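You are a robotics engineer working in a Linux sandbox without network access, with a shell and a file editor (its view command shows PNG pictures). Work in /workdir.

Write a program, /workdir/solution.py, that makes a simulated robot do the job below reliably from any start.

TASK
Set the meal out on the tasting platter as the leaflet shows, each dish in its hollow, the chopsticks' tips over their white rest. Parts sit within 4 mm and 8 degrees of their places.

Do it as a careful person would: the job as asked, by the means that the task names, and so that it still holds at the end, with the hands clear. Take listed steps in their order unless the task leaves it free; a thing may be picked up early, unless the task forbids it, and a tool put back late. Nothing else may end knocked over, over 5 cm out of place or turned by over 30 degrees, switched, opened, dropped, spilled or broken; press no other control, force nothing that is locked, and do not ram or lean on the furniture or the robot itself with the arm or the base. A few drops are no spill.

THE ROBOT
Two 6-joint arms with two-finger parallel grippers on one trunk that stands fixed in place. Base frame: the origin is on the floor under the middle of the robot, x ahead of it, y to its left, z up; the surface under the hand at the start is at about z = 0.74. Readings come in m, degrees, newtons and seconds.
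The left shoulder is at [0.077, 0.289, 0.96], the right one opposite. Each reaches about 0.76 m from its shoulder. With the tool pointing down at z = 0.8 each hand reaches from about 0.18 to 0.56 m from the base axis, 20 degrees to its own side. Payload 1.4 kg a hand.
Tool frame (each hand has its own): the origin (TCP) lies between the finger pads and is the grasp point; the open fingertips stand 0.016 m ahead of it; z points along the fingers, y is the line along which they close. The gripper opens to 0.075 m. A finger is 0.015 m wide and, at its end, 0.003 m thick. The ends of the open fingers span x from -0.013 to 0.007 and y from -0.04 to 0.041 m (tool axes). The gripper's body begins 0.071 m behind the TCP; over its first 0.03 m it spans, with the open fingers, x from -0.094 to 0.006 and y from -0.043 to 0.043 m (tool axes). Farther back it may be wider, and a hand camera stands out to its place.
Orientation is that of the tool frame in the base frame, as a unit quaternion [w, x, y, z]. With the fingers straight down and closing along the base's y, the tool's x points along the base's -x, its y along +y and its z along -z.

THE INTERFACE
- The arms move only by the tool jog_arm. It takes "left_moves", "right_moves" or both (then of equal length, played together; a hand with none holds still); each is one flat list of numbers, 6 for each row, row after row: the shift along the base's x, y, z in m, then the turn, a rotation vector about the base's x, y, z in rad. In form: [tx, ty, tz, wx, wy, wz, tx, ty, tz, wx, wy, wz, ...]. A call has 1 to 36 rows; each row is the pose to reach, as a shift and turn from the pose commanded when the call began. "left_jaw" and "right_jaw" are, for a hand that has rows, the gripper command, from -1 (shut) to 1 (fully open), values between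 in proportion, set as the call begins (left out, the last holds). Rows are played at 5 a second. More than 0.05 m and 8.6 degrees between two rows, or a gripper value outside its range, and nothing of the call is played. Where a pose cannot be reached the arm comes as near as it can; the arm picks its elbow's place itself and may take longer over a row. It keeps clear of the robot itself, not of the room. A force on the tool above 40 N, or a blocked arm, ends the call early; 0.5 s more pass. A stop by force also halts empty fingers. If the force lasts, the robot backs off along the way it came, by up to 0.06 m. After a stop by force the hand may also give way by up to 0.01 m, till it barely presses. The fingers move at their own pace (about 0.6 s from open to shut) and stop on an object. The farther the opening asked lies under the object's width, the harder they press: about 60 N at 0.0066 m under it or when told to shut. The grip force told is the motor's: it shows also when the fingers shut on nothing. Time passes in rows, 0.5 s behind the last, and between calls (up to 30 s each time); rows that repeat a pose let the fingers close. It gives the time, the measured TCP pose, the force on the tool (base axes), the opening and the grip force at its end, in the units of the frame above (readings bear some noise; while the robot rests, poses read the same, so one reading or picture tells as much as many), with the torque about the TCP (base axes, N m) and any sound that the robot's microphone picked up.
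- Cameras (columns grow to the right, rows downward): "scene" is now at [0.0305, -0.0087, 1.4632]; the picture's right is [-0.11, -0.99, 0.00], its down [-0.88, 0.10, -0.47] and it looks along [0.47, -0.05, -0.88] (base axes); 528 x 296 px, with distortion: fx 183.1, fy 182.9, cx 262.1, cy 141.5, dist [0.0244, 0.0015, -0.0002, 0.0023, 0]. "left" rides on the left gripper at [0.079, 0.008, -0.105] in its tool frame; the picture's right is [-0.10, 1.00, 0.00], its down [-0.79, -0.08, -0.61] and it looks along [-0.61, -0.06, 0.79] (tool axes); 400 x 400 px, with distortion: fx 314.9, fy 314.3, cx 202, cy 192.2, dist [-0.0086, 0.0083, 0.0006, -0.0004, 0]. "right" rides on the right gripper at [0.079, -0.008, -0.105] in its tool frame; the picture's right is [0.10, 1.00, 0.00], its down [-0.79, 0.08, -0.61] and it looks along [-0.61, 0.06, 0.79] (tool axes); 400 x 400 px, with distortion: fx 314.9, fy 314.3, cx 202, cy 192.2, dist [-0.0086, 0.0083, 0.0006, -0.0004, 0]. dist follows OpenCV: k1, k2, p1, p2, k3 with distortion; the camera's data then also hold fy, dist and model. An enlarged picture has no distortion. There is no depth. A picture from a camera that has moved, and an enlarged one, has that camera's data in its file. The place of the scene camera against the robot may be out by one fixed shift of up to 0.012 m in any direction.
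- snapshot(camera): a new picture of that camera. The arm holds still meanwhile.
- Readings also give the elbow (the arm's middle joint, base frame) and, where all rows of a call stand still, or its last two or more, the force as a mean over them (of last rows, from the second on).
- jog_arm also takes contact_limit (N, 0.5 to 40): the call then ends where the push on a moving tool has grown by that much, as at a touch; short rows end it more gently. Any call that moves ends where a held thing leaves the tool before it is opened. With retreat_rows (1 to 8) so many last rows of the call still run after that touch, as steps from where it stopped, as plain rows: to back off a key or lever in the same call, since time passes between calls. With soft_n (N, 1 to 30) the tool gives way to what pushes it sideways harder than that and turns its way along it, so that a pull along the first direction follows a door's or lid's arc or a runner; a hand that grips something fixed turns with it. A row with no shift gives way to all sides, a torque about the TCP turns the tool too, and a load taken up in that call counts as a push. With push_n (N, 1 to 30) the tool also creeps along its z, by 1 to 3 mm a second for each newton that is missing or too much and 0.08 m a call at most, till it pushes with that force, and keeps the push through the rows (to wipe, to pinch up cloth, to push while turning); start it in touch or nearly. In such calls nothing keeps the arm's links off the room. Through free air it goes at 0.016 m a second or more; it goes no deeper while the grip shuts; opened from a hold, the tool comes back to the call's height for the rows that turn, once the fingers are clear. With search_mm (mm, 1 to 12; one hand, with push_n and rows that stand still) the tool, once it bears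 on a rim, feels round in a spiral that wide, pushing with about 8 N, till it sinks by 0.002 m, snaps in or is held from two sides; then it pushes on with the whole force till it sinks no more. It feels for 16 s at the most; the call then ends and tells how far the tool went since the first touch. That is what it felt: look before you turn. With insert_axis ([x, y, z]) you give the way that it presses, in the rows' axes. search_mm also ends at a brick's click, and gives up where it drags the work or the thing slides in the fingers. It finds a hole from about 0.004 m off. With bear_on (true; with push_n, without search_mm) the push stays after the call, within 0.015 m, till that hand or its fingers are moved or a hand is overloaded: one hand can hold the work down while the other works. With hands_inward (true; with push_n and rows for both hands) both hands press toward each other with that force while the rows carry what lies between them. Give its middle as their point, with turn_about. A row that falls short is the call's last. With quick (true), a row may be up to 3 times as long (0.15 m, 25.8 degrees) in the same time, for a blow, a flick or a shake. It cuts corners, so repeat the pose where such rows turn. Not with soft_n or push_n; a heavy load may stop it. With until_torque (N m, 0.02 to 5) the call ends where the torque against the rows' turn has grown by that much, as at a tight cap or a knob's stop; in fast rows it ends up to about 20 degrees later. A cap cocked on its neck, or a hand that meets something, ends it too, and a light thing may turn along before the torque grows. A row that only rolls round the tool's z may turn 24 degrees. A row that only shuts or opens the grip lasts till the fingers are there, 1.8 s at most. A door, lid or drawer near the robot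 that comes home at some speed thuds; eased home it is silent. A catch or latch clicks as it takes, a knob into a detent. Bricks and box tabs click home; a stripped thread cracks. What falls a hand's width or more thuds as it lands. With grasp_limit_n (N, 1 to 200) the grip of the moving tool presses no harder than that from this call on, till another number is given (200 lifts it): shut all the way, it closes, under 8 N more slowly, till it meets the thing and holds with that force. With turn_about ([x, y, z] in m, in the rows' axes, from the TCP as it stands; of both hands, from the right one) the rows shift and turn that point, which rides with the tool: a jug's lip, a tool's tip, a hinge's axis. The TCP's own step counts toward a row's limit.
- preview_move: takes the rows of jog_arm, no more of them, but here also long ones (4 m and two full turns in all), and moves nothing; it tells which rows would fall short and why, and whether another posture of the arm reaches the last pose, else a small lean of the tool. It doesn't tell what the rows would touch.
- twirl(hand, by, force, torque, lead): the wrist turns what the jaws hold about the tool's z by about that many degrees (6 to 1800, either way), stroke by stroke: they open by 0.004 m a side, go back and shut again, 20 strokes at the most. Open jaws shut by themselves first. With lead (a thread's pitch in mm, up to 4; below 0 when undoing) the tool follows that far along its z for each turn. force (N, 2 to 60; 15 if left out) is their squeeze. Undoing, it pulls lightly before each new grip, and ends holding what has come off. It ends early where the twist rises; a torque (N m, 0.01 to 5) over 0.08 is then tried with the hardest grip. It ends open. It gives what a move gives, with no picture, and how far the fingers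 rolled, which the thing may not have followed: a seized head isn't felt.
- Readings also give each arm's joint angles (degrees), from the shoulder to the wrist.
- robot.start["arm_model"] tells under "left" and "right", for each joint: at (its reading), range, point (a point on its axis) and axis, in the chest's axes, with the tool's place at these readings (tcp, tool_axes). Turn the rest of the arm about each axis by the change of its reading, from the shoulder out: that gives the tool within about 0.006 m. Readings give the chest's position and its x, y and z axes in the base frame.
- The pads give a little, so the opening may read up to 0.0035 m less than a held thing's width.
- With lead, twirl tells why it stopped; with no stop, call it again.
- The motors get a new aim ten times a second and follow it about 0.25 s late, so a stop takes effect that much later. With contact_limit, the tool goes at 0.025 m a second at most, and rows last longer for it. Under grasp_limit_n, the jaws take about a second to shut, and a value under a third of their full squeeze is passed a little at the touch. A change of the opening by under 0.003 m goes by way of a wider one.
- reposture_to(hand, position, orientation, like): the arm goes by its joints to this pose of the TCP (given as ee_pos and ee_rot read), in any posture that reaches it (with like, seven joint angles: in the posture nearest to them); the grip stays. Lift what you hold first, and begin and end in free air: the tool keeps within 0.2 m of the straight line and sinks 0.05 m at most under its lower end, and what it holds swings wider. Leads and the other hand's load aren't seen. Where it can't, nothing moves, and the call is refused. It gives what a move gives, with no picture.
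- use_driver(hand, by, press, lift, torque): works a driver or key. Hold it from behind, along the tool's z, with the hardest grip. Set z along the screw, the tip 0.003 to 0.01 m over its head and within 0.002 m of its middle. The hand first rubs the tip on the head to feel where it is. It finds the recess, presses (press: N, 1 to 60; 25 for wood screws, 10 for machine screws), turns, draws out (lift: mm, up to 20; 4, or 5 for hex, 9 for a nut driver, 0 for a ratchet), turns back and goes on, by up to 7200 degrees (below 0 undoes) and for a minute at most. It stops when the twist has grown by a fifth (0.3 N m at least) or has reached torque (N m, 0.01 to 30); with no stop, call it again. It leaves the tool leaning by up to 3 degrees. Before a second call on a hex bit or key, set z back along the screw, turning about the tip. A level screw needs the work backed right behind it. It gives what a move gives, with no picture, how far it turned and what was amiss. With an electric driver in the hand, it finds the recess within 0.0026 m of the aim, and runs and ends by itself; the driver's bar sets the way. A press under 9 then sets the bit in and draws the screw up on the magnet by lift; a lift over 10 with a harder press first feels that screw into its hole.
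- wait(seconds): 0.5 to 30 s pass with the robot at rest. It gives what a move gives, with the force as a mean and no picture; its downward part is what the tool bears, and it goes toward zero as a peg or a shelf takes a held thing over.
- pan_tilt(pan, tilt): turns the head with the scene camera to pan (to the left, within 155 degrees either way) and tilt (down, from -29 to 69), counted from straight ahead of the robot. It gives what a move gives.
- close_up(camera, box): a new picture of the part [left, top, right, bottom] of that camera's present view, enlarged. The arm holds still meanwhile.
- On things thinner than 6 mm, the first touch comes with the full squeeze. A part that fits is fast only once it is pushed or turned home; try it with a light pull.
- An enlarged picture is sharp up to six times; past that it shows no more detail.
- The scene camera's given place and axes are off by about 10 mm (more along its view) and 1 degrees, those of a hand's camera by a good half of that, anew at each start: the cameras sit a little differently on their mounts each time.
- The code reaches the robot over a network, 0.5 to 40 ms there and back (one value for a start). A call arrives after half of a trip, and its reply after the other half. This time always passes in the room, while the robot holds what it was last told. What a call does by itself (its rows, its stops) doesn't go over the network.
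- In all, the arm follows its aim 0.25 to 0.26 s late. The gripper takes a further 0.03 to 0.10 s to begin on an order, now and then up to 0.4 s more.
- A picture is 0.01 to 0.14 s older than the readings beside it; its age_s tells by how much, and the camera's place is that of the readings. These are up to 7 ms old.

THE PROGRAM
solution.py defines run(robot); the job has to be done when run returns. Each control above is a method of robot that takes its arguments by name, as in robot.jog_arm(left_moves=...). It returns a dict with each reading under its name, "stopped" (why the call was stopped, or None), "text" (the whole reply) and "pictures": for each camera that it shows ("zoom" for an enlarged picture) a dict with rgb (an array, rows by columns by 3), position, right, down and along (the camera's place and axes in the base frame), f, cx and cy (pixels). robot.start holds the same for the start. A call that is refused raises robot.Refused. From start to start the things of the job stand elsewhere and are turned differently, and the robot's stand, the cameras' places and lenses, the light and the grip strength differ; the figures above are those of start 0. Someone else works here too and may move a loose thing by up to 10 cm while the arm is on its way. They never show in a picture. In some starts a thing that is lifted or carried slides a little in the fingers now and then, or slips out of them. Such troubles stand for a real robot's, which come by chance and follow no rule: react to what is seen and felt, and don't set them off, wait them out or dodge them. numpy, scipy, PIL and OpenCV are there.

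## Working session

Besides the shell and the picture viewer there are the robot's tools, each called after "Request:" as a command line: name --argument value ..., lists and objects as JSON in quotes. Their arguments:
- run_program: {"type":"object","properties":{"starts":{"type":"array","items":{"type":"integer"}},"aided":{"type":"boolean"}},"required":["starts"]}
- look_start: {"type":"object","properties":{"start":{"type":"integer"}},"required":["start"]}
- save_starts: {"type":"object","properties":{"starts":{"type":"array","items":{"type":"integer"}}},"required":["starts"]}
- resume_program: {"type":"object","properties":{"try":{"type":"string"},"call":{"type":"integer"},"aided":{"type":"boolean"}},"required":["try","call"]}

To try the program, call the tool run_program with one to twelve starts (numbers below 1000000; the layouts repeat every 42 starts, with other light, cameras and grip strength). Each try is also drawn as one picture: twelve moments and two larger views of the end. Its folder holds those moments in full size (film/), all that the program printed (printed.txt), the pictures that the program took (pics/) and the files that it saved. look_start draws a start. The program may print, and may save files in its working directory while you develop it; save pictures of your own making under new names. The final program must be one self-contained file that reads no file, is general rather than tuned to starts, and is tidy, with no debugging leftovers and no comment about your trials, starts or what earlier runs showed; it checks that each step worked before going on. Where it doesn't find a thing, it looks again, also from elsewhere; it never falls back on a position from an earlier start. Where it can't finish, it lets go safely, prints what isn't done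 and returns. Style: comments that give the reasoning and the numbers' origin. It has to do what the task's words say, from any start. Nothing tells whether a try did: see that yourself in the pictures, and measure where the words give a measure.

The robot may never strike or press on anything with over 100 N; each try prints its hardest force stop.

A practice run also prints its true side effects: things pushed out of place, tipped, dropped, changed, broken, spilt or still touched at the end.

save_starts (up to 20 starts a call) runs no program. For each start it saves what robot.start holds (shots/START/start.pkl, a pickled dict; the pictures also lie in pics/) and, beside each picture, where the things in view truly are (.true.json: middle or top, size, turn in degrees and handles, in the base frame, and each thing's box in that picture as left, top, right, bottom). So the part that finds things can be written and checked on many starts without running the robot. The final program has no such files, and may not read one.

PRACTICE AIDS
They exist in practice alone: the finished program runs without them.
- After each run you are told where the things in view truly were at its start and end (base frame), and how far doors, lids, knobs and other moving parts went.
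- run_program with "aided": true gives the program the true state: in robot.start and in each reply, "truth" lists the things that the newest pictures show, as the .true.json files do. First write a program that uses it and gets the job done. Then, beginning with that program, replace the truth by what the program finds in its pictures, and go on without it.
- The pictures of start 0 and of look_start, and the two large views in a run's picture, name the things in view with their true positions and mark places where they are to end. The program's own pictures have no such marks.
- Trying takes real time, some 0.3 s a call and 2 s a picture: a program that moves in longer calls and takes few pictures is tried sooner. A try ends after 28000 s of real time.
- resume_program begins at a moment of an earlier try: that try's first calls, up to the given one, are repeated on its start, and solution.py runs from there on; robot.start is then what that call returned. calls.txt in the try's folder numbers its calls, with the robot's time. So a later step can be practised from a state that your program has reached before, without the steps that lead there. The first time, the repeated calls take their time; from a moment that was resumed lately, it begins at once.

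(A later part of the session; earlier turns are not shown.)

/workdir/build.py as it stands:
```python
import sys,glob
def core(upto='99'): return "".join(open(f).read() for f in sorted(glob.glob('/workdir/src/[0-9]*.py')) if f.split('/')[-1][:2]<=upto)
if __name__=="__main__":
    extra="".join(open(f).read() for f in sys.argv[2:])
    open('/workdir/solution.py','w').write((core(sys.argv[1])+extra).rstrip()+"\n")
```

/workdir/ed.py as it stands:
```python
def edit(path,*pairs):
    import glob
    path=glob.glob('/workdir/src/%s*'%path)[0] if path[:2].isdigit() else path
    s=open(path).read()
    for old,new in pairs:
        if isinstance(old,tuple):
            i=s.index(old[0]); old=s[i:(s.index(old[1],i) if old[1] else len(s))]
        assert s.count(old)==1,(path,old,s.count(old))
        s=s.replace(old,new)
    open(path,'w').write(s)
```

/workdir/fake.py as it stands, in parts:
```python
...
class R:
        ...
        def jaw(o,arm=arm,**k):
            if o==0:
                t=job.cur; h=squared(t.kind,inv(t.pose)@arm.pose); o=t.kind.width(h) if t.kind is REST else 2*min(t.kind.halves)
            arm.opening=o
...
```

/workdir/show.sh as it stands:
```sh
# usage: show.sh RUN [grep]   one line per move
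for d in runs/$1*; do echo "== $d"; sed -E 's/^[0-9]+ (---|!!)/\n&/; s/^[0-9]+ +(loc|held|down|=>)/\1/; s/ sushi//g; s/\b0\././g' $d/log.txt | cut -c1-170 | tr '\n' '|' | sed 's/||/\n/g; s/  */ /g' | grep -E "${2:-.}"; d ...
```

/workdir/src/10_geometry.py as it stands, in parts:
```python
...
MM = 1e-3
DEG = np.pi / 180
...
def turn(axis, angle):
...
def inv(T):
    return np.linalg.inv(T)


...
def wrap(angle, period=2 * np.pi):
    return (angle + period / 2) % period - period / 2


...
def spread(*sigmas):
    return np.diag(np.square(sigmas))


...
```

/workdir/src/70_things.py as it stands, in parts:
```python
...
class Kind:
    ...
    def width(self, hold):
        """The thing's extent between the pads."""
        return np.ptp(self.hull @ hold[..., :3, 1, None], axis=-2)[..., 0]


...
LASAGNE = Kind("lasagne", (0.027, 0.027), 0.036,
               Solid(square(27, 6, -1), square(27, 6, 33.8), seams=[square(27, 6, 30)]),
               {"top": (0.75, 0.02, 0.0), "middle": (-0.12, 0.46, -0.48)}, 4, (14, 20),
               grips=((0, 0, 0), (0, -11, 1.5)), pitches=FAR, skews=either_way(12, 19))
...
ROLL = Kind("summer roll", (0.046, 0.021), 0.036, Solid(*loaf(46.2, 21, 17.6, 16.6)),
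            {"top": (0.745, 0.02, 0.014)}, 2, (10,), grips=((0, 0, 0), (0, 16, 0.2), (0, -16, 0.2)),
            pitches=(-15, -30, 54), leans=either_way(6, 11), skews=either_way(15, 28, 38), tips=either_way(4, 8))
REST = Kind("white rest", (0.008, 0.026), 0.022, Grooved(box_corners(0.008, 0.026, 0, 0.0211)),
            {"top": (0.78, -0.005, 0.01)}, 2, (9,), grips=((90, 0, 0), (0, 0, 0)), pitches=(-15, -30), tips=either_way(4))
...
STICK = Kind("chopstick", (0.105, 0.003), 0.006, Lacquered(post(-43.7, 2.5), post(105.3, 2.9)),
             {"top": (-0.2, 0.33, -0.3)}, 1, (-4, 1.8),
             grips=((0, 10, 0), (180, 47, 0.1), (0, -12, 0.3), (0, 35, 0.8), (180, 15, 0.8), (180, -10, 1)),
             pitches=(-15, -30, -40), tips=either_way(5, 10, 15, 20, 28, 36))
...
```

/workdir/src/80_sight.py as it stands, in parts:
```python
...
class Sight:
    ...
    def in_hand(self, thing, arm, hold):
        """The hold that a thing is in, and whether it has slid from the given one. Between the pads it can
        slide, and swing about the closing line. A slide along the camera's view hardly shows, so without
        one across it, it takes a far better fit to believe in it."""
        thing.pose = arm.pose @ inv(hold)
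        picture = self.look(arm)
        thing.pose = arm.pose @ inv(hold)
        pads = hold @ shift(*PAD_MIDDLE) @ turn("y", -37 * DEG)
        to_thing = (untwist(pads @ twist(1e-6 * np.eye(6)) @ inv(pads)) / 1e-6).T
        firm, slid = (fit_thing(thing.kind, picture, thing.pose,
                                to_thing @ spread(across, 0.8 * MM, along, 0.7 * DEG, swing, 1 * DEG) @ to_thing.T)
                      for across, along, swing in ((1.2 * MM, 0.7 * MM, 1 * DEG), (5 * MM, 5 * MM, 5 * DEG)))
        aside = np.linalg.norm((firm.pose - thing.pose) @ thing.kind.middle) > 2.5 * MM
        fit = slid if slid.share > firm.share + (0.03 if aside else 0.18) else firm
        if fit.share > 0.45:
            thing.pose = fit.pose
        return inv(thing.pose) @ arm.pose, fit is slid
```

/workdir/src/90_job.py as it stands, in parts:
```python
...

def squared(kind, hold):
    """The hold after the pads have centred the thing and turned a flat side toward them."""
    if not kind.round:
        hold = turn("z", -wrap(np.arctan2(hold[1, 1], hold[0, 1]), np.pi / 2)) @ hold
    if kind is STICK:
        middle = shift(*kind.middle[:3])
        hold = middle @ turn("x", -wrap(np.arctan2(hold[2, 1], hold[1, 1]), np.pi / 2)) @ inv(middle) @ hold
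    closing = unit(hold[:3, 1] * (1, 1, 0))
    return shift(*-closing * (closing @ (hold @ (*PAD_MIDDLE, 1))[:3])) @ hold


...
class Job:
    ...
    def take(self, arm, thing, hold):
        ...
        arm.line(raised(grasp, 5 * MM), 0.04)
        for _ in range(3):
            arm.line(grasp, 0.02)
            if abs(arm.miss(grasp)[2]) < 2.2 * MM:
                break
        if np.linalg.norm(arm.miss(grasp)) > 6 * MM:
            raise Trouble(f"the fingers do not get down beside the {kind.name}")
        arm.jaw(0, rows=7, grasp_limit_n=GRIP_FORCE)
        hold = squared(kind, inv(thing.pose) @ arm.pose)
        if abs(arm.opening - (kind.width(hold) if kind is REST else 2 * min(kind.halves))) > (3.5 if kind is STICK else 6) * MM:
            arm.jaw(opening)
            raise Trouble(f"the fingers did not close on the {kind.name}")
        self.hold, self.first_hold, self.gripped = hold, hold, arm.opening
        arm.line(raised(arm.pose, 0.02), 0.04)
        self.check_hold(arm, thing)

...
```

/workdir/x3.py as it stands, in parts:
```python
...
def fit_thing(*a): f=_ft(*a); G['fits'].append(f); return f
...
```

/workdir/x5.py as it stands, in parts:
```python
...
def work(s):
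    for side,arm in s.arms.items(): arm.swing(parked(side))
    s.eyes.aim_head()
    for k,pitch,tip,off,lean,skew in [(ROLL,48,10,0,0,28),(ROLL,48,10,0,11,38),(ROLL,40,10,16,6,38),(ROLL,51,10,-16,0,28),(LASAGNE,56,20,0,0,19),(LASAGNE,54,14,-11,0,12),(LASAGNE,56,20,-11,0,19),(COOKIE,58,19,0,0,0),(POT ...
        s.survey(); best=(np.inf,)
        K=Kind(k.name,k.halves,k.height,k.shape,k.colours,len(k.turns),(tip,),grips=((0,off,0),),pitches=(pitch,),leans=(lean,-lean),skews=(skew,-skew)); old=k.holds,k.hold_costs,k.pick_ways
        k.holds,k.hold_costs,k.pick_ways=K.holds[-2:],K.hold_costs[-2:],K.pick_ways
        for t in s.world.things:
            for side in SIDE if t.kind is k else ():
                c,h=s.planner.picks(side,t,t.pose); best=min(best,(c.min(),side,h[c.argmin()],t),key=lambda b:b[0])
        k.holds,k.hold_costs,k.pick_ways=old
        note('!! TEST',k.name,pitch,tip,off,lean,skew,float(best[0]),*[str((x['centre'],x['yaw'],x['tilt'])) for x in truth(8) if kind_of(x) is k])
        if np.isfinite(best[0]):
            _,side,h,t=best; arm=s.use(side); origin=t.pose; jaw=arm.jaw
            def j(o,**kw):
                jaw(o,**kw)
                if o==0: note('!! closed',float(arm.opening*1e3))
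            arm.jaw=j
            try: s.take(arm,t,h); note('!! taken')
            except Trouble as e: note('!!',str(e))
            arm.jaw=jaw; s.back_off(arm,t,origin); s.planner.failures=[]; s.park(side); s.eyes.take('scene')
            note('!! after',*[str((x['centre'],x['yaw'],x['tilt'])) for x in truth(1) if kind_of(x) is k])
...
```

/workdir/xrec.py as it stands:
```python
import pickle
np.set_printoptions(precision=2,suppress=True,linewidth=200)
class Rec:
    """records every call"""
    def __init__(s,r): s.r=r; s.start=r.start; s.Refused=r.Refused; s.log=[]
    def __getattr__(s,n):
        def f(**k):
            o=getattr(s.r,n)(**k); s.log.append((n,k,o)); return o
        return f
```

```bash
cd /workdir; cat > /tmp/e1.py <<'E'
from ed import edit
edit('90',(('def squared(kind, hold):','    if kind is STICK:\n        middle'),'''def skew_of(kind, hold):
    return wrap(np.arctan2(hold[1, 1], hold[0, 1]), np.pi / 2) * (not kind.round)


def squared(kind, hold, excess=0.0):
    """The hold after the pads have centred the thing and turned a flat side toward them. Friction may
    jam it first: about 2 degrees stay for each millimetre by which the opening exceeds its width."""
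    skew, jam = skew_of(kind, hold), max(excess, 0) / MM * 2 * DEG
    hold = turn("z", np.clip(skew, -jam, jam) - skew) @ hold
'''),
(('        hold = squared(kind, inv(thing.pose) @ arm.pose)','            arm.jaw(opening)'),'''        hold = inv(thing.pose) @ arm.pose
        excess = arm.opening - (kind.width(squared(kind, hold)) if kind is REST else 2 * min(kind.halves))
        leeway = 3.5 * MM if kind is STICK else 6 * MM
        if not -leeway < excess < leeway + 4 * MM * (abs(skew_of(kind, hold)) > 9 * DEG):
'''),
('''        self.hold, self.first_hold, self.gripped = hold, hold, arm.opening
''','''        self.hold = self.first_hold = squared(kind, hold, excess)
        self.gripped = arm.opening
'''))
edit('80',(('''        firm, slid = (fit_thing''','        aside = np.linalg'),'''        doubts = (spread(1.2 * MM, 0.8 * MM, 0.7 * MM, 0.7 * DEG, 1 * DEG, 1 * DEG),
                  spread(5 * MM, 0.8 * MM, 5 * MM, 0.7 * DEG, 5 * DEG, (1 if thing.kind is STICK else 3) * DEG))
        firm, slid = (fit_thing(thing.kind, picture, thing.pose, to_thing @ doubt @ to_thing.T) for doubt in doubts)
'''))
edit('x5.py',(('[(ROLL,48,10,0,0,28)',']:\n        s.survey'),'[(ROLL,48,10,0,0,28),(ROLL,48,10,0,11,38),(ROLL,40,10,16,6,15),(ROLL,51,10,-16,0,28),(LASAGNE,56,20,0,0,19),(LASAGNE,56,20,-11,0,19)'))
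E
python3 /tmp/e1.py; python3 build.py 90 xrec.py x3.py x5.py;  OMP_NUM_THREADS=1 timeout 300 python3 fake.py '(17,)' | cut -c1-300
```

```text
17 30s summer@[ 0.72 -0.32] 7.0r(44,p48,l-6)(70,p48,l-6)
```

Request:
run_program --starts '[27]' --aided true

```text
start 27: the program ran to its end; ended at 394 s after 261 calls; force stops 0; side effects: none; picture: runs/026_start27/film.png
truly, at the start (base frame, m): tasting platter middle [0.483, -0.074, 0.76], turned -92.0 degrees; nori sushi piece middle [0.686, 0.272, 0.752], turned 109.0 degrees; cucumber sushi piece middle [0.41, 0.297, 0.756], turned -7.0 degrees; sesame sushi piece middle [0.281, 0.259, 0.752], turned 125.0 degrees; nori sushi piece middle [0.336, 0.377, 0.752], turned 33.0 degrees; cucumber sushi piece middle [0.451, 0.37, 0.752], turned 33.0 degrees; lasagne square middle [0.424, -0.535, 0.758], turned -101.0 degrees; peanut sauce pot middle [0.644, -0.455, 0.756], turned 56.0 degrees; mint summer roll middle [0.621, -0.345, 0.758], turned -116.0 degrees; small cookie sandwich middle [0.382, -0.383, 0.761], turned -9.0 degrees; chopstick rest middle [0.28, -0.142, 0.751], turned 56.0 degrees; red chopstick middle [0.256, 0.008, 0.761], turned -100.0 degrees; red chopstick middle [0.28, 0.004, 0.761], turned -100.0 degrees; chopstick holder middle [0.265, -0.009, 0.751], turned -100.0 degrees; sushi tray middle [0.45, 0.26, 0.745], turned -90.0 degrees; takeaway tray middle [0.45, -0.375, 0.745], turned -90.0 degrees
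truly, at the end (base frame, m): tasting platter middle [0.483, -0.074, 0.76], turned -92.0 degrees; nori sushi piece middle [0.686, 0.272, 0.752], turned 109.0 degrees; cucumber sushi piece middle [0.41, 0.297, 0.756], turned -7.0 degrees; sesame sushi piece middle [0.615, 0.312, 0.752], turned 53.0 degrees; sesame sushi piece middle [0.281, 0.259, 0.752], turned 125.0 degrees; nori sushi piece middle [0.336, 0.377, 0.752], turned 33.0 degrees; cucumber sushi piece middle [0.451, 0.37, 0.752], turned 33.0 degrees; lasagne square middle [0.432, -0.533, 0.758], turned 83.0 degrees; peanut sauce pot middle [0.644, -0.455, 0.756], turned 56.0 degrees; mint summer roll middle [0.625, -0.327, 0.758], turned -119.0 degrees; small cookie sandwich middle [0.382, -0.383, 0.761], turned -9.0 degrees; chopstick rest middle [0.28, -0.142, 0.751], turned 56.0 degrees; red chopstick middle [0.256, 0.008, 0.761], turned -100.0 degrees; red chopstick middle [0.28, 0.004, 0.761], turned -100.0 degrees; sushi tray middle [0.45, 0.26, 0.745], turned -90.0 degrees; takeaway tray middle [0.45, -0.375, 0.745], turned -90.0 degrees
Not done: lasagne, sauce pot, cookie, summer roll, nori sushi, nori sushi, cucumber sushi, cucumber sushi, sesame sushi, sesame sushi, white rest, chopstick, chopstick
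```

```bash
cd /workdir; bash show.sh 026 | sed 's/!! //g' | grep -v 'Not done' | tr '\n' ' ' | sed 's/[0-9]* TEST/\n/g; s/|loc [^|]*\]//g' | cut -c1-520
```

```text
== runs/026_start27 |
 summer roll 48 10 0 0 28 8.32 ([.621, -.345, .758], -116.0, 0) 67 closed 43.20|held .60 .84 d [-1.9 -.7 -.1] e [3.3 .9 .9] 1 SLID 69 taken|69 back_off open 43.40 [61.2 -34.4 77.8]|70 RELAY/BACK [61.8 -34.2 74.0]|held .53 .68 d [-.0 -.0 -.1] e [3.9 -.5 .0] 4 |held .69 .74 d [-.1 .0 .1] e [4.6 .2 .6] 5 |held .66 .81 d [-.3 .1 .1] e [4.6 .2 .6] 5 |held .62 .76 d [-.2 .1 .1] e [4.2 -.1 -.0] 5 |down [2.5 -.7 2.2] F 1.60 tilt 53 88 after ([.621, -.345, .758], -115.0, 0) 
 summer roll 48 10 0 11 38 15.61 ([.621, -.345, .758], -115.0, 0) 106 closed 48.40|held .23 .33 d [.0 -.0 .0] e [-6.5 -9.6 -.5] 0  108 taken|108 back_off open 45.00 [60.9 -34.8 78.2]|109 RELAY/BACK [61.9 -34.2 74.0]|held .25 .38 d [-.0 .0 -.0] e [-1.7 -10.2 -1.8] 1 |held .30 .36 d [-.0 .0 -.0] e [-1.9 -10.4 -2.2] 1 |down [-1.6 -.2 -1.5] F 1.90 tilt 49 120 after ([.624, -.334, .758], -117.0, 0) 
 summer roll 40 10 16 6 15 3.38 ([.624, -.334, .758], -117.0, 0) 138 closed 44.40|held .21 .72 d [4.6 -2.6 1.8] e [.5 1.5 -1.2] 8 SLID 140 taken|140 back_off open 43.60 [62.7 -32.2 78.5]|141 RELAY/BACK [62.2 -33.1 74.0]|held .78 .79 d [-.0 -.0 -.0] e [1.9 2.1 -.7] 3 |down [-.6 -.3 .2] F -.10 tilt 32 149 after ([.623, -.335, .758], -118.0, 0) 
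 summer roll 51 10 -16 0 28 8.48 ([.623, -.335, .758], -118.0, 0) 166 closed 49.20|held .38 .42 d [-.0 .0 .0] e [-1.2 -7.0 -1.1] 0  168 taken|168 back_off open 46.40 [59.9 -34.4 78.4]|169 RELAY/BACK [62.0 -33.1 74.0]|held .39 .44 d [.0 -.0 .0] e [1.6 -7.6 -1.1] 0 |held .43 .44 d [.0 .0 .0] e [1.1 -6.8 -1.6] 1 |down [1.2 -1.0 -1.2] F 1.00 tilt 51 180 after ([.625, -.327, .758], -119.0, 0) 
 lasagne 56 20 0 0 19 4.99 ([.424, -.535, .758], -101.0, 0) 196 closed 60.50|held .63 .90 d [-3.2 .7 1.2] e [2.5 .2 1.0] 1 SLID 198 taken|198 back_off open 60.50 [41.5 -52.5 78.9]|199 RELAY/BACK [42.2 -53.3 74.0]|held .87 .87 d [.0 .2 .1] e [2.0 1.3 1.3] 5 |held .87 .88 d [-.4 .2 .1] e [2.5 2.6 1.7] 6 |held .89 .92 d [-.2 .6 .8] e [3.8 1.9 .9] 4 |held .49 .90 d [-.8 .5 3.6] e [2.1 .1 -.7] 2 SLID|down [1.7 .5 -.9] F 2.00 tilt 51 222 after ([.425, -.535, .758], 166.0, 0) 
 lasagne 56 20 -11 0 19 4.99 ([.425, -.535, .758], 166.0, 0) 238 closed 60.00|held .66 .81 d [-.5 .1 -.3] e [-.2 -.8 -.7] 1  240 taken|240 back_off open 59.80 [40.4 -52.2 78.9]|241 RELAY/BACK [42.3 -53.2 74.0]|held .65 .90 d [-6.8 1.6 6.1] e [-2.0 -3.8 .6] 1 SLID|held .88 .88 d [-.1 .3 .1] e [-1.8 -4.9 .4] 4 |held .85 .90 d [-.1 .3 .1] e [-1.2 -5.0 1.1] 4 |held .88 .90 d [-.1 .4 .1] e [-1.3 -4.3 .3] 4 |down [3.7 -1.5 -.2] F 1.40 tilt 52 261 after ([.432, -.533, .758], 83.0, 0) 
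```

```bash
cd /workdir && ls && wc -l src/* && cat build.py && cat ed.py
```

```text
ba.py
ba2.py
build.py
dbg.py
ed.py
ev_hand.py
ev_pano.py
fake.py
kin.py
kin0.py
lib.py
lib0.py
log.txt
mk.py
my
pics
plan_test.py
replay.py
runs
sc.py
shots
show.sh
solution.py
src
src_bak1
src_bak2
st.py
start0
t.py
t2.py
t3.py
t4.py
t5.py
t6.py
tile.py
tune.py
v1.py
v2.py
v3.py
v4.py
vis0.py
x1.py
x2.py
x3.py
x4.py
x5.py
xinj.py
xrec.py
  172 src/10_geometry.py
  186 src/20_picture.py
   73 src/30_platter.py
  120 src/40_calibration.py
  135 src/50_arm.py
  187 src/60_eyes.py
   84 src/65_shapes.py
  137 src/70_things.py
  188 src/75_planner.py
  282 src/80_sight.py
  340 src/90_job.py
 1904 total
import sys,glob
def core(upto='99'): return "".join(open(f).read() for f in sorted(glob.glob('/workdir/src/[0-9]*.py')) if f.split('/')[-1][:2]<=upto)
if __name__=="__main__":
    extra="".join(open(f).read() for f in sys.argv[2:])
    open('/workdir/solution.py','w').write((core(sys.argv[1])+extra).rstrip()+"\n")
def edit(path,*pairs):
    import glob
    path=glob.glob('/workdir/src/%s*'%path)[0] if path[:2].isdigit() else path
    s=open(path).read()
    for old,new in pairs:
        if isinstance(old,tuple):
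            i=s.index(old[0]); old=s[i:(s.index(old[1],i) if old[1] else len(s))]
        assert s.count(old)==1,(path,old,s.count(old))
        s=s.replace(old,new)
    open(path,'w').write(s)
```

```bash
cd /workdir && cat src/90_job.py
```

```text
# ---------------------------------------------------------------- the job

GRIP_FORCE = 12.0                         # ample for 100 g, and gentle on food
# Views of the platter that turn every joint: yaw from the bearing, pitch, lean, distance.
CALIBRATION_VIEWS = [(0, 0, 0, 0.33), (-45, 0, 0, 0.28), (45, 0, 0, 0.28), (0, 25, 0, 0.30),
                     (0, 0, 20, 0.26), (0, 0, -20, 0.26), (-75, 0, 0, 0.24), (75, 0, 0, 0.24), (0, 35, 0, 0.2)]
# Views of the table on an arm's own side: x, y, and yaw from the bearing. The first look along the robot's front.
SEARCH_VIEWS = [(0.25, 0.05, -70), (0.27, 0.3, -100), (0.4, 0.45, 0), (0.45, 0.2, 0), (0.65, 0.35, 0), (0.6, 0.05, 0)]
# The task allows 4 mm and 8 degrees. A part that has just been put down is set right unless it is
# well within that; one that has been passed is touched again only if it has come to the limit.
WELL_IN, FAIRLY_IN, JUST_IN = (2.5 * MM, 5 * DEG), (3.2 * MM, 6.5 * DEG), (3.8 * MM, 7.5 * DEG)
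TRIES, TROUBLES = 8, 25                   # the most tries for each part, and mishaps in all


def parked(side):
    """Out of the scene camera's way and the other arm's; on the left, short of the wall."""
    bearing = {"left": 42, "right": -65}[side] * DEG
    return shift(*shoulder(side)) @ turn("z", bearing) @ shift(0.21, 0, 0.045) @ pointing(0, 8 * DEG)


def nearest_turn(kind, pose):
    return kind.turns[np.abs(wrap(yaw_of(kind.turns) - yaw_of(pose))).argmin()]


def skew_of(kind, hold):
    return wrap(np.arctan2(hold[1, 1], hold[0, 1]), np.pi / 2) * (not kind.round)


def squared(kind, hold, excess=0.0):
    """The hold after the pads have centred the thing and turned a flat side toward them. Friction may
    jam it first: about 2 degrees stay for each millimetre by which the opening exceeds its width."""
    skew, jam = skew_of(kind, hold), max(excess, 0) / MM * 2 * DEG
    hold = turn("z", np.clip(skew, -jam, jam) - skew) @ hold
    if kind is STICK:
        middle = shift(*kind.middle[:3])
        hold = middle @ turn("x", -wrap(np.arctan2(hold[2, 1], hold[1, 1]), np.pi / 2)) @ inv(middle) @ hold
    closing = unit(hold[:3, 1] * (1, 1, 0))
    return shift(*-closing * (closing @ (hold @ (*PAD_MIDDLE, 1))[:3])) @ hold


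class Part:
    """One of the leaflet's parts: its kind, its place on the platter, and how work on it stands."""

    def __init__(self, kind, place):
        self.kind, self.place = kind, place
        self.tries, self.placings, self.passed = 0, 0, False

    def limits(self):
        return JUST_IN if self.passed or self.placings > 3 else FAIRLY_IN if self.placings > 1 else WELL_IN


class Job:
    def __init__(self, robot):
        self.cal = Calibration()
        self.arms = {side: Arm(robot, side, self.cal) for side in SIDE}
        self.eyes = Eyes(robot, self.cal, self.arms)
        self.world = World(self.cal)
        self.planner = Planner(self.cal, self.world)
        self.sight = Sight(self.eyes, self.world)
        self.steps = [[Part(*part) for part in step] for step in STEPS]
        self.hold = None                  # the tool's pose on the thing, while one is held
        self.first_hold = None            # the same when it was taken, or had last slid
        self.gripped = 0.0                # the opening when it was taken
        self.searches = 0

    # ------------------------------------------------ getting about

    def travel(self, arm, pose, thing=None):
        """Up as far as the things on the way call for, round the shoulder, and down to the pose."""
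        points = HAND_POINTS + HAND_SPREAD * arm.opening
        if thing:
            points = np.r_[points, apply(inv(self.hold), thing.kind.hull)]
        blocks, here = self.world.blocks(thing), arm.pose
        enough = (4 if np.linalg.norm(arm.miss(pose)[:2]) < 0.03 else 12) * MM
        best = (-np.inf,)
        for z in np.arange(min(here[2, 3], pose[2, 3]), 1.01, 0.01):
            start, end = (arm.reached(raised(T, max(z - T[2, 3], 0))) for T in (here, pose))
            for inward in (0, 0.04, -0.04, 0.08, -0.08):
                way = arc(arm.side, start, end, inward)
                own = body_room(arm.side, arm.joints(way))
                # The way need not keep farther from the robot's body than its ends do.
                room = min(clearance(apply(arm.reached(way), points), blocks).min(),
                           enough + min(own.min() - min(own[0], own[-1], 0.01), 0) / 3)
                if room > best[0] + 0.5 * MM:
                    best = room, start, end, inward
            if best[0] > enough - MM:
                break
        room, start, end, inward = best
        if room < 0:
            raise Trouble(f"the {arm.side} hand has no free way")
        if start[2, 3] > here[2, 3] + 2 * MM:
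            arm.line(start)
        arm.swing(end, 0.13 if thing else 0.2, inward)
        if end[2, 3] > pose[2, 3] + 2 * MM:
            arm.line(pose, 0.06)

    def park(self, *sides):
        for side in sides:
            arm = self.arms[side]
            if np.linalg.norm(arm.miss(parked(side))) > 0.05:
                self.travel(arm, parked(side))

    def use(self, side):
        self.park(*(other for other in SIDE if other != side))
        return self.arms[side]

    def view(self, side, point, yaw, pitch=0, lean=0, distance=0.3):
        """Aim a hand's camera at a point as asked, or else in the most like way that there is room for."""
        bearing = bearing_of(side, point)
        for nearer, steeper, share in [(0, 0, 1), (0.04, 0, 1), (0.04, 10, 1), (0.07, 10, 1), (0.07, 20, 1),
                                       (0.07, 20, 0.7), (0.1, 25, 0.7), (0.1, 30, 0.4)]:
            axes = pointing(bearing + share * yaw * DEG, (pitch + steeper) * DEG, lean * DEG)
            pose = viewing(side, point - nearer * turn("z", bearing)[:3, 0], distance, axes)
            pose[2, 3] = max(pose[2, 3], TABLE + 0.11)
            q = self.cal.joints(side, pose)
            if (joint_margin(q) > 0 and body_room(side, q) > 0.005
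                    and clearance(hand_at(pose, FULL_OPENING), self.world.blocks()) > 0.025):
                self.travel(self.use(side), pose)
                return True
        return False

    # ------------------------------------------------ finding out how things stand

    def calibrate(self, side):
        seen = 0
        for view in CALIBRATION_VIEWS * 2:
            if seen < len(CALIBRATION_VIEWS) - 2 and self.view(
                    side, self.cal.platter()[:3, 3] + (0, 0.03 * SIDE[side], PLATTER_TOP), *view):
                picture = self.eyes.take(side)
                if seen < 2:
                    self.eyes.balance_on_wood(picture)
                self.eyes.fit_fingertips(picture)
                seen += self.eyes.fit_platter(picture, [thing.hull for thing in self.world.things], hunt=seen < 5).good
        if seen < 3:
            raise Trouble(f"the {side} hand's camera does not make out the platter")
        self.arms[side].calibrated = True

    def survey(self):
        """Find everything with the scene camera, and with the hands' cameras what that one misses."""
        for side, arm in self.arms.items():
            if not arm.calibrated:
                self.park(*SIDE)
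                self.sight.survey()
                self.calibrate(side)
        self.park(*SIDE)
        self.sight.survey()
        if not self.world.complete() and self.searches < 3:
            for (x, y, yaw), side in product(SEARCH_VIEWS, SIDE):
                if not self.world.complete() and self.view(side, np.array([x, y * SIDE[side], TABLE]), yaw * SIDE[side]):
                    self.sight.look_round(self.arms[side])
            self.searches += not self.world.complete()

    def offset(self, thing, place):
        """How far a thing is from a place on the platter: the shift of its middle, and the turn."""
        kind = thing.kind
        error = inv(self.cal.platter() @ place) @ thing.pose
        error = error @ inv(nearest_turn(kind, error))
        turned = untwist(error)[3:] * (kind is not STICK, 1, not kind.round)
        return np.array([np.linalg.norm(error @ kind.middle - kind.middle), np.linalg.norm(turned)])

    def sitting(self, part, limits):
        return [thing for thing in self.world.things
                if thing.kind is part.kind and (self.offset(thing, part.place) < limits).all()]

    def next_move(self):
        """The easiest move of the first step that is not done: a thing and its part."""
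        for step in self.steps:
            for part in step:
                part.passed = bool(self.sitting(part, part.limits()))
            # A thing that lies at a place belongs to that place, and has to be set right before all else.
            near = {part: self.sitting(part, (0.012 if part.kind is STICK else 0.022, np.inf)) for part in step}
            free = [thing for thing in self.world.things if not any(thing in things for things in near.values())]
            waiting = [part for part in step if not part.passed and part.tries < TRIES]
            moves = ([(thing, part) for part in waiting for thing in near[part]]
                     or [(thing, part) for part in waiting for thing in free if thing.kind is part.kind])
            if moves:
                return min(moves, key=lambda move: self.planner.direct(
                    move[0], move[0].pose, self.cal.platter() @ move[1].place)[0])
            if waiting:
                waiting[0].tries += 3
                raise Trouble(f"a {waiting[0].kind.name} is not to be seen")
            if step[0].kind is REST and not near[step[0]]:
                break                     # the chopsticks would have nothing to lie on
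        return None

    # ------------------------------------------------ taking a thing

    def take(self, arm, thing, hold):
        kind = thing.kind
        opening = opening_for(kind, hold, True)
        # The scene camera measures against the platter, so it is best for what lies on it.
        sigma = 1 * MM if self.sight.on_platter(thing.pose) and kind is not STICK else 5 * MM
        arm.jaw(opening, rows=2)
        self.travel(arm, stand_off(thing.pose @ hold))
        self.sight.locate(thing, arm, sigma)
        self.travel(arm, raised(thing.pose @ hold, kind.rise))
        self.sight.locate(thing, arm, min(sigma, 2 * MM))
        grasp = thing.pose @ hold
        if np.linalg.norm(arm.miss(grasp)[:2]) > 3 * MM:
            arm.line(raised(grasp, kind.rise), 0.04)
        if np.linalg.norm(arm.miss(grasp)[:2]) > 5 * MM:
            raise Trouble(f"the hand does not get over the {kind.name}")
        arm.line(raised(grasp, 5 * MM), 0.04)
        for _ in range(3):
            arm.line(grasp, 0.02)
            if abs(arm.miss(grasp)[2]) < 2.2 * MM:
                break
        if np.linalg.norm(arm.miss(grasp)) > 6 * MM:
            raise Trouble(f"the fingers do not get down beside the {kind.name}")
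        arm.jaw(0, rows=7, grasp_limit_n=GRIP_FORCE)
        hold = inv(thing.pose) @ arm.pose
        excess = arm.opening - (kind.width(squared(kind, hold)) if kind is REST else 2 * min(kind.halves))
        leeway = 3.5 * MM if kind is STICK else 6 * MM
        if not -leeway < excess < leeway + 4 * MM * (abs(skew_of(kind, hold)) > 9 * DEG):
            arm.jaw(opening)
            raise Trouble(f"the fingers did not close on the {kind.name}")
        self.hold = self.first_hold = squared(kind, hold, excess)
        self.gripped = arm.opening
        arm.line(raised(arm.pose, 0.02), 0.04)
        self.check_hold(arm, thing)

    def holding(self, arm):
        return self.hold is not None and arm.opening > self.gripped * 0.6

    def check_hold(self, arm, thing):
        if not self.holding(arm):
            raise Trouble(f"the {thing.kind.name} has slipped out")
        self.hold, slid = self.sight.in_hand(thing, arm, self.first_hold)
        if slid:
            self.first_hold = self.hold

    # ------------------------------------------------ putting it down

    def put(self, arm, thing, place):
        """Set the held thing down. The place is given on the platter, whose pose each picture corrects."""
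        def target(near):
            cost, pose = self.planner.puts(arm.side, thing, self.hold[None], self.cal.platter() @ place, near=near)
            if not np.isfinite(cost[0]):
                raise Trouble(f"the {thing.kind.name} cannot be put down as it is held")
            return pose[0] @ self.hold

        def miss():
            return (arm.pose @ inv(self.hold) - goal @ inv(self.hold))[:3, 3]

        goal = target(None)
        self.travel(arm, raised(goal, 0.015), thing)
        for last in (False, False, False, True):
            self.check_hold(arm, thing)
            if self.sight.astray and self.sight.on_platter(self.cal.platter() @ place):
                raise Trouble("the platter is not where it was")
            goal = target(arm.pose)
            arm.line(raised(goal, 0.007), 0.02)
            if np.linalg.norm(miss()[:2]) < (6 if last else 1.8) * MM:
                # The soft arm is aimed a little under the floor, so that the thing surely stands.
                arm.line(raised(goal, -0.0015), 0.015, learn=False)
                if miss()[2] > 1.0 * MM:
                    arm.line(raised(goal, -0.003), 0.015, learn=False)
                if last or np.linalg.norm(miss()[:2]) < 2.2 * MM and miss()[2] < 2.0 * MM:
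                    return self.let_go(arm, thing)
            arm.line(raised(goal, 0.015), 0.04)
        raise Trouble(f"the hand does not get the {thing.kind.name} to its place")

    def let_go(self, arm, thing):
        thing.pose, self.hold = arm.pose @ inv(self.hold), None
        arm.jaw(min(arm.opening + 0.011, FULL_OPENING))
        arm.line(raised(arm.pose, thing.kind.rise + 0.012), 0.04)

    def back_off(self, arm, thing, origin):
        """After a trouble: what is still held goes back to where it came from, and the hand rises."""
        self.planner.failures.append((arm.side, arm.pose))
        if self.holding(arm):
            try:
                arm.line(raised(arm.pose, 0.015), 0.04)
                return self.put(arm, thing, inv(self.cal.platter()) @ origin)
            except Trouble:
                self.lay_down(arm, thing)
        self.hold = None
        arm.line(raised(arm.pose, LIFT), 0.04)

    def lay_down(self, arm, thing):
        """The last resort: straight down onto whatever is under it."""
        for _ in range(12):
            gap = clearance(apply(arm.pose @ inv(self.hold), thing.kind.hull), self.world.blocks(thing))
            if gap > 2 * MM and self.holding(arm):
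                with suppress(Trouble):
                    arm.line(raised(arm.pose, -gap), 0.03, learn=False)
        if self.holding(arm):
            arm.jaw(min(arm.opening + 0.011, FULL_OPENING))

    def move(self, thing, part):
        """Bring a thing to its place, or to where it can be taken better."""
        part.tries, thing.touched = part.tries + 1, True
        goal, origin = self.cal.platter() @ part.place, thing.pose
        cost, side, hold = self.planner.choose(thing, goal)
        if not np.isfinite(cost):
            self.sight.let_downs.append((thing.kind, thing.middle))
            raise Trouble(f"the {thing.kind.name} is out of reach")
        arm = self.use(side)
        try:
            self.take(arm, thing, hold)
            direct = self.planner.puts(side, thing, self.hold[None], goal)[0][0]
            detour, spot = np.inf, None
            if direct > RELAY_COST + 0.5:
                detour, spot = self.planner.relay(side, thing, self.hold, goal, self.world.spots(thing, goal))
            relayed = detour + RELAY_COST < direct
            self.put(arm, thing, inv(self.cal.platter()) @ spot if relayed else part.place)
            part.placings += not relayed
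        except Trouble:
            self.back_off(arm, thing, origin)
            raise

    def work(self):
        """Look, move one thing, and look again, till nothing is left to move."""
        if self.eyes.head is None:
            for side, arm in self.arms.items():
                arm.swing(parked(side))
            self.eyes.aim_head()
        while True:
            self.survey()
            move = self.next_move()
            if move is None:
                return
            self.move(*move)

    def run(self):
        for _ in range(TROUBLES):
            try:
                self.work()
                break
            except Trouble as trouble:
                print("Looking again:", trouble)
        with suppress(Trouble):
            self.park(*SIDE)
        undone = [part.kind.name for step in self.steps for part in step if not self.sitting(part, (4 * MM, 8 * DEG))]
        print("Not done: " + ", ".join(undone) if undone else "The meal is set out.")


def run(robot):
    Job(robot).run()
```

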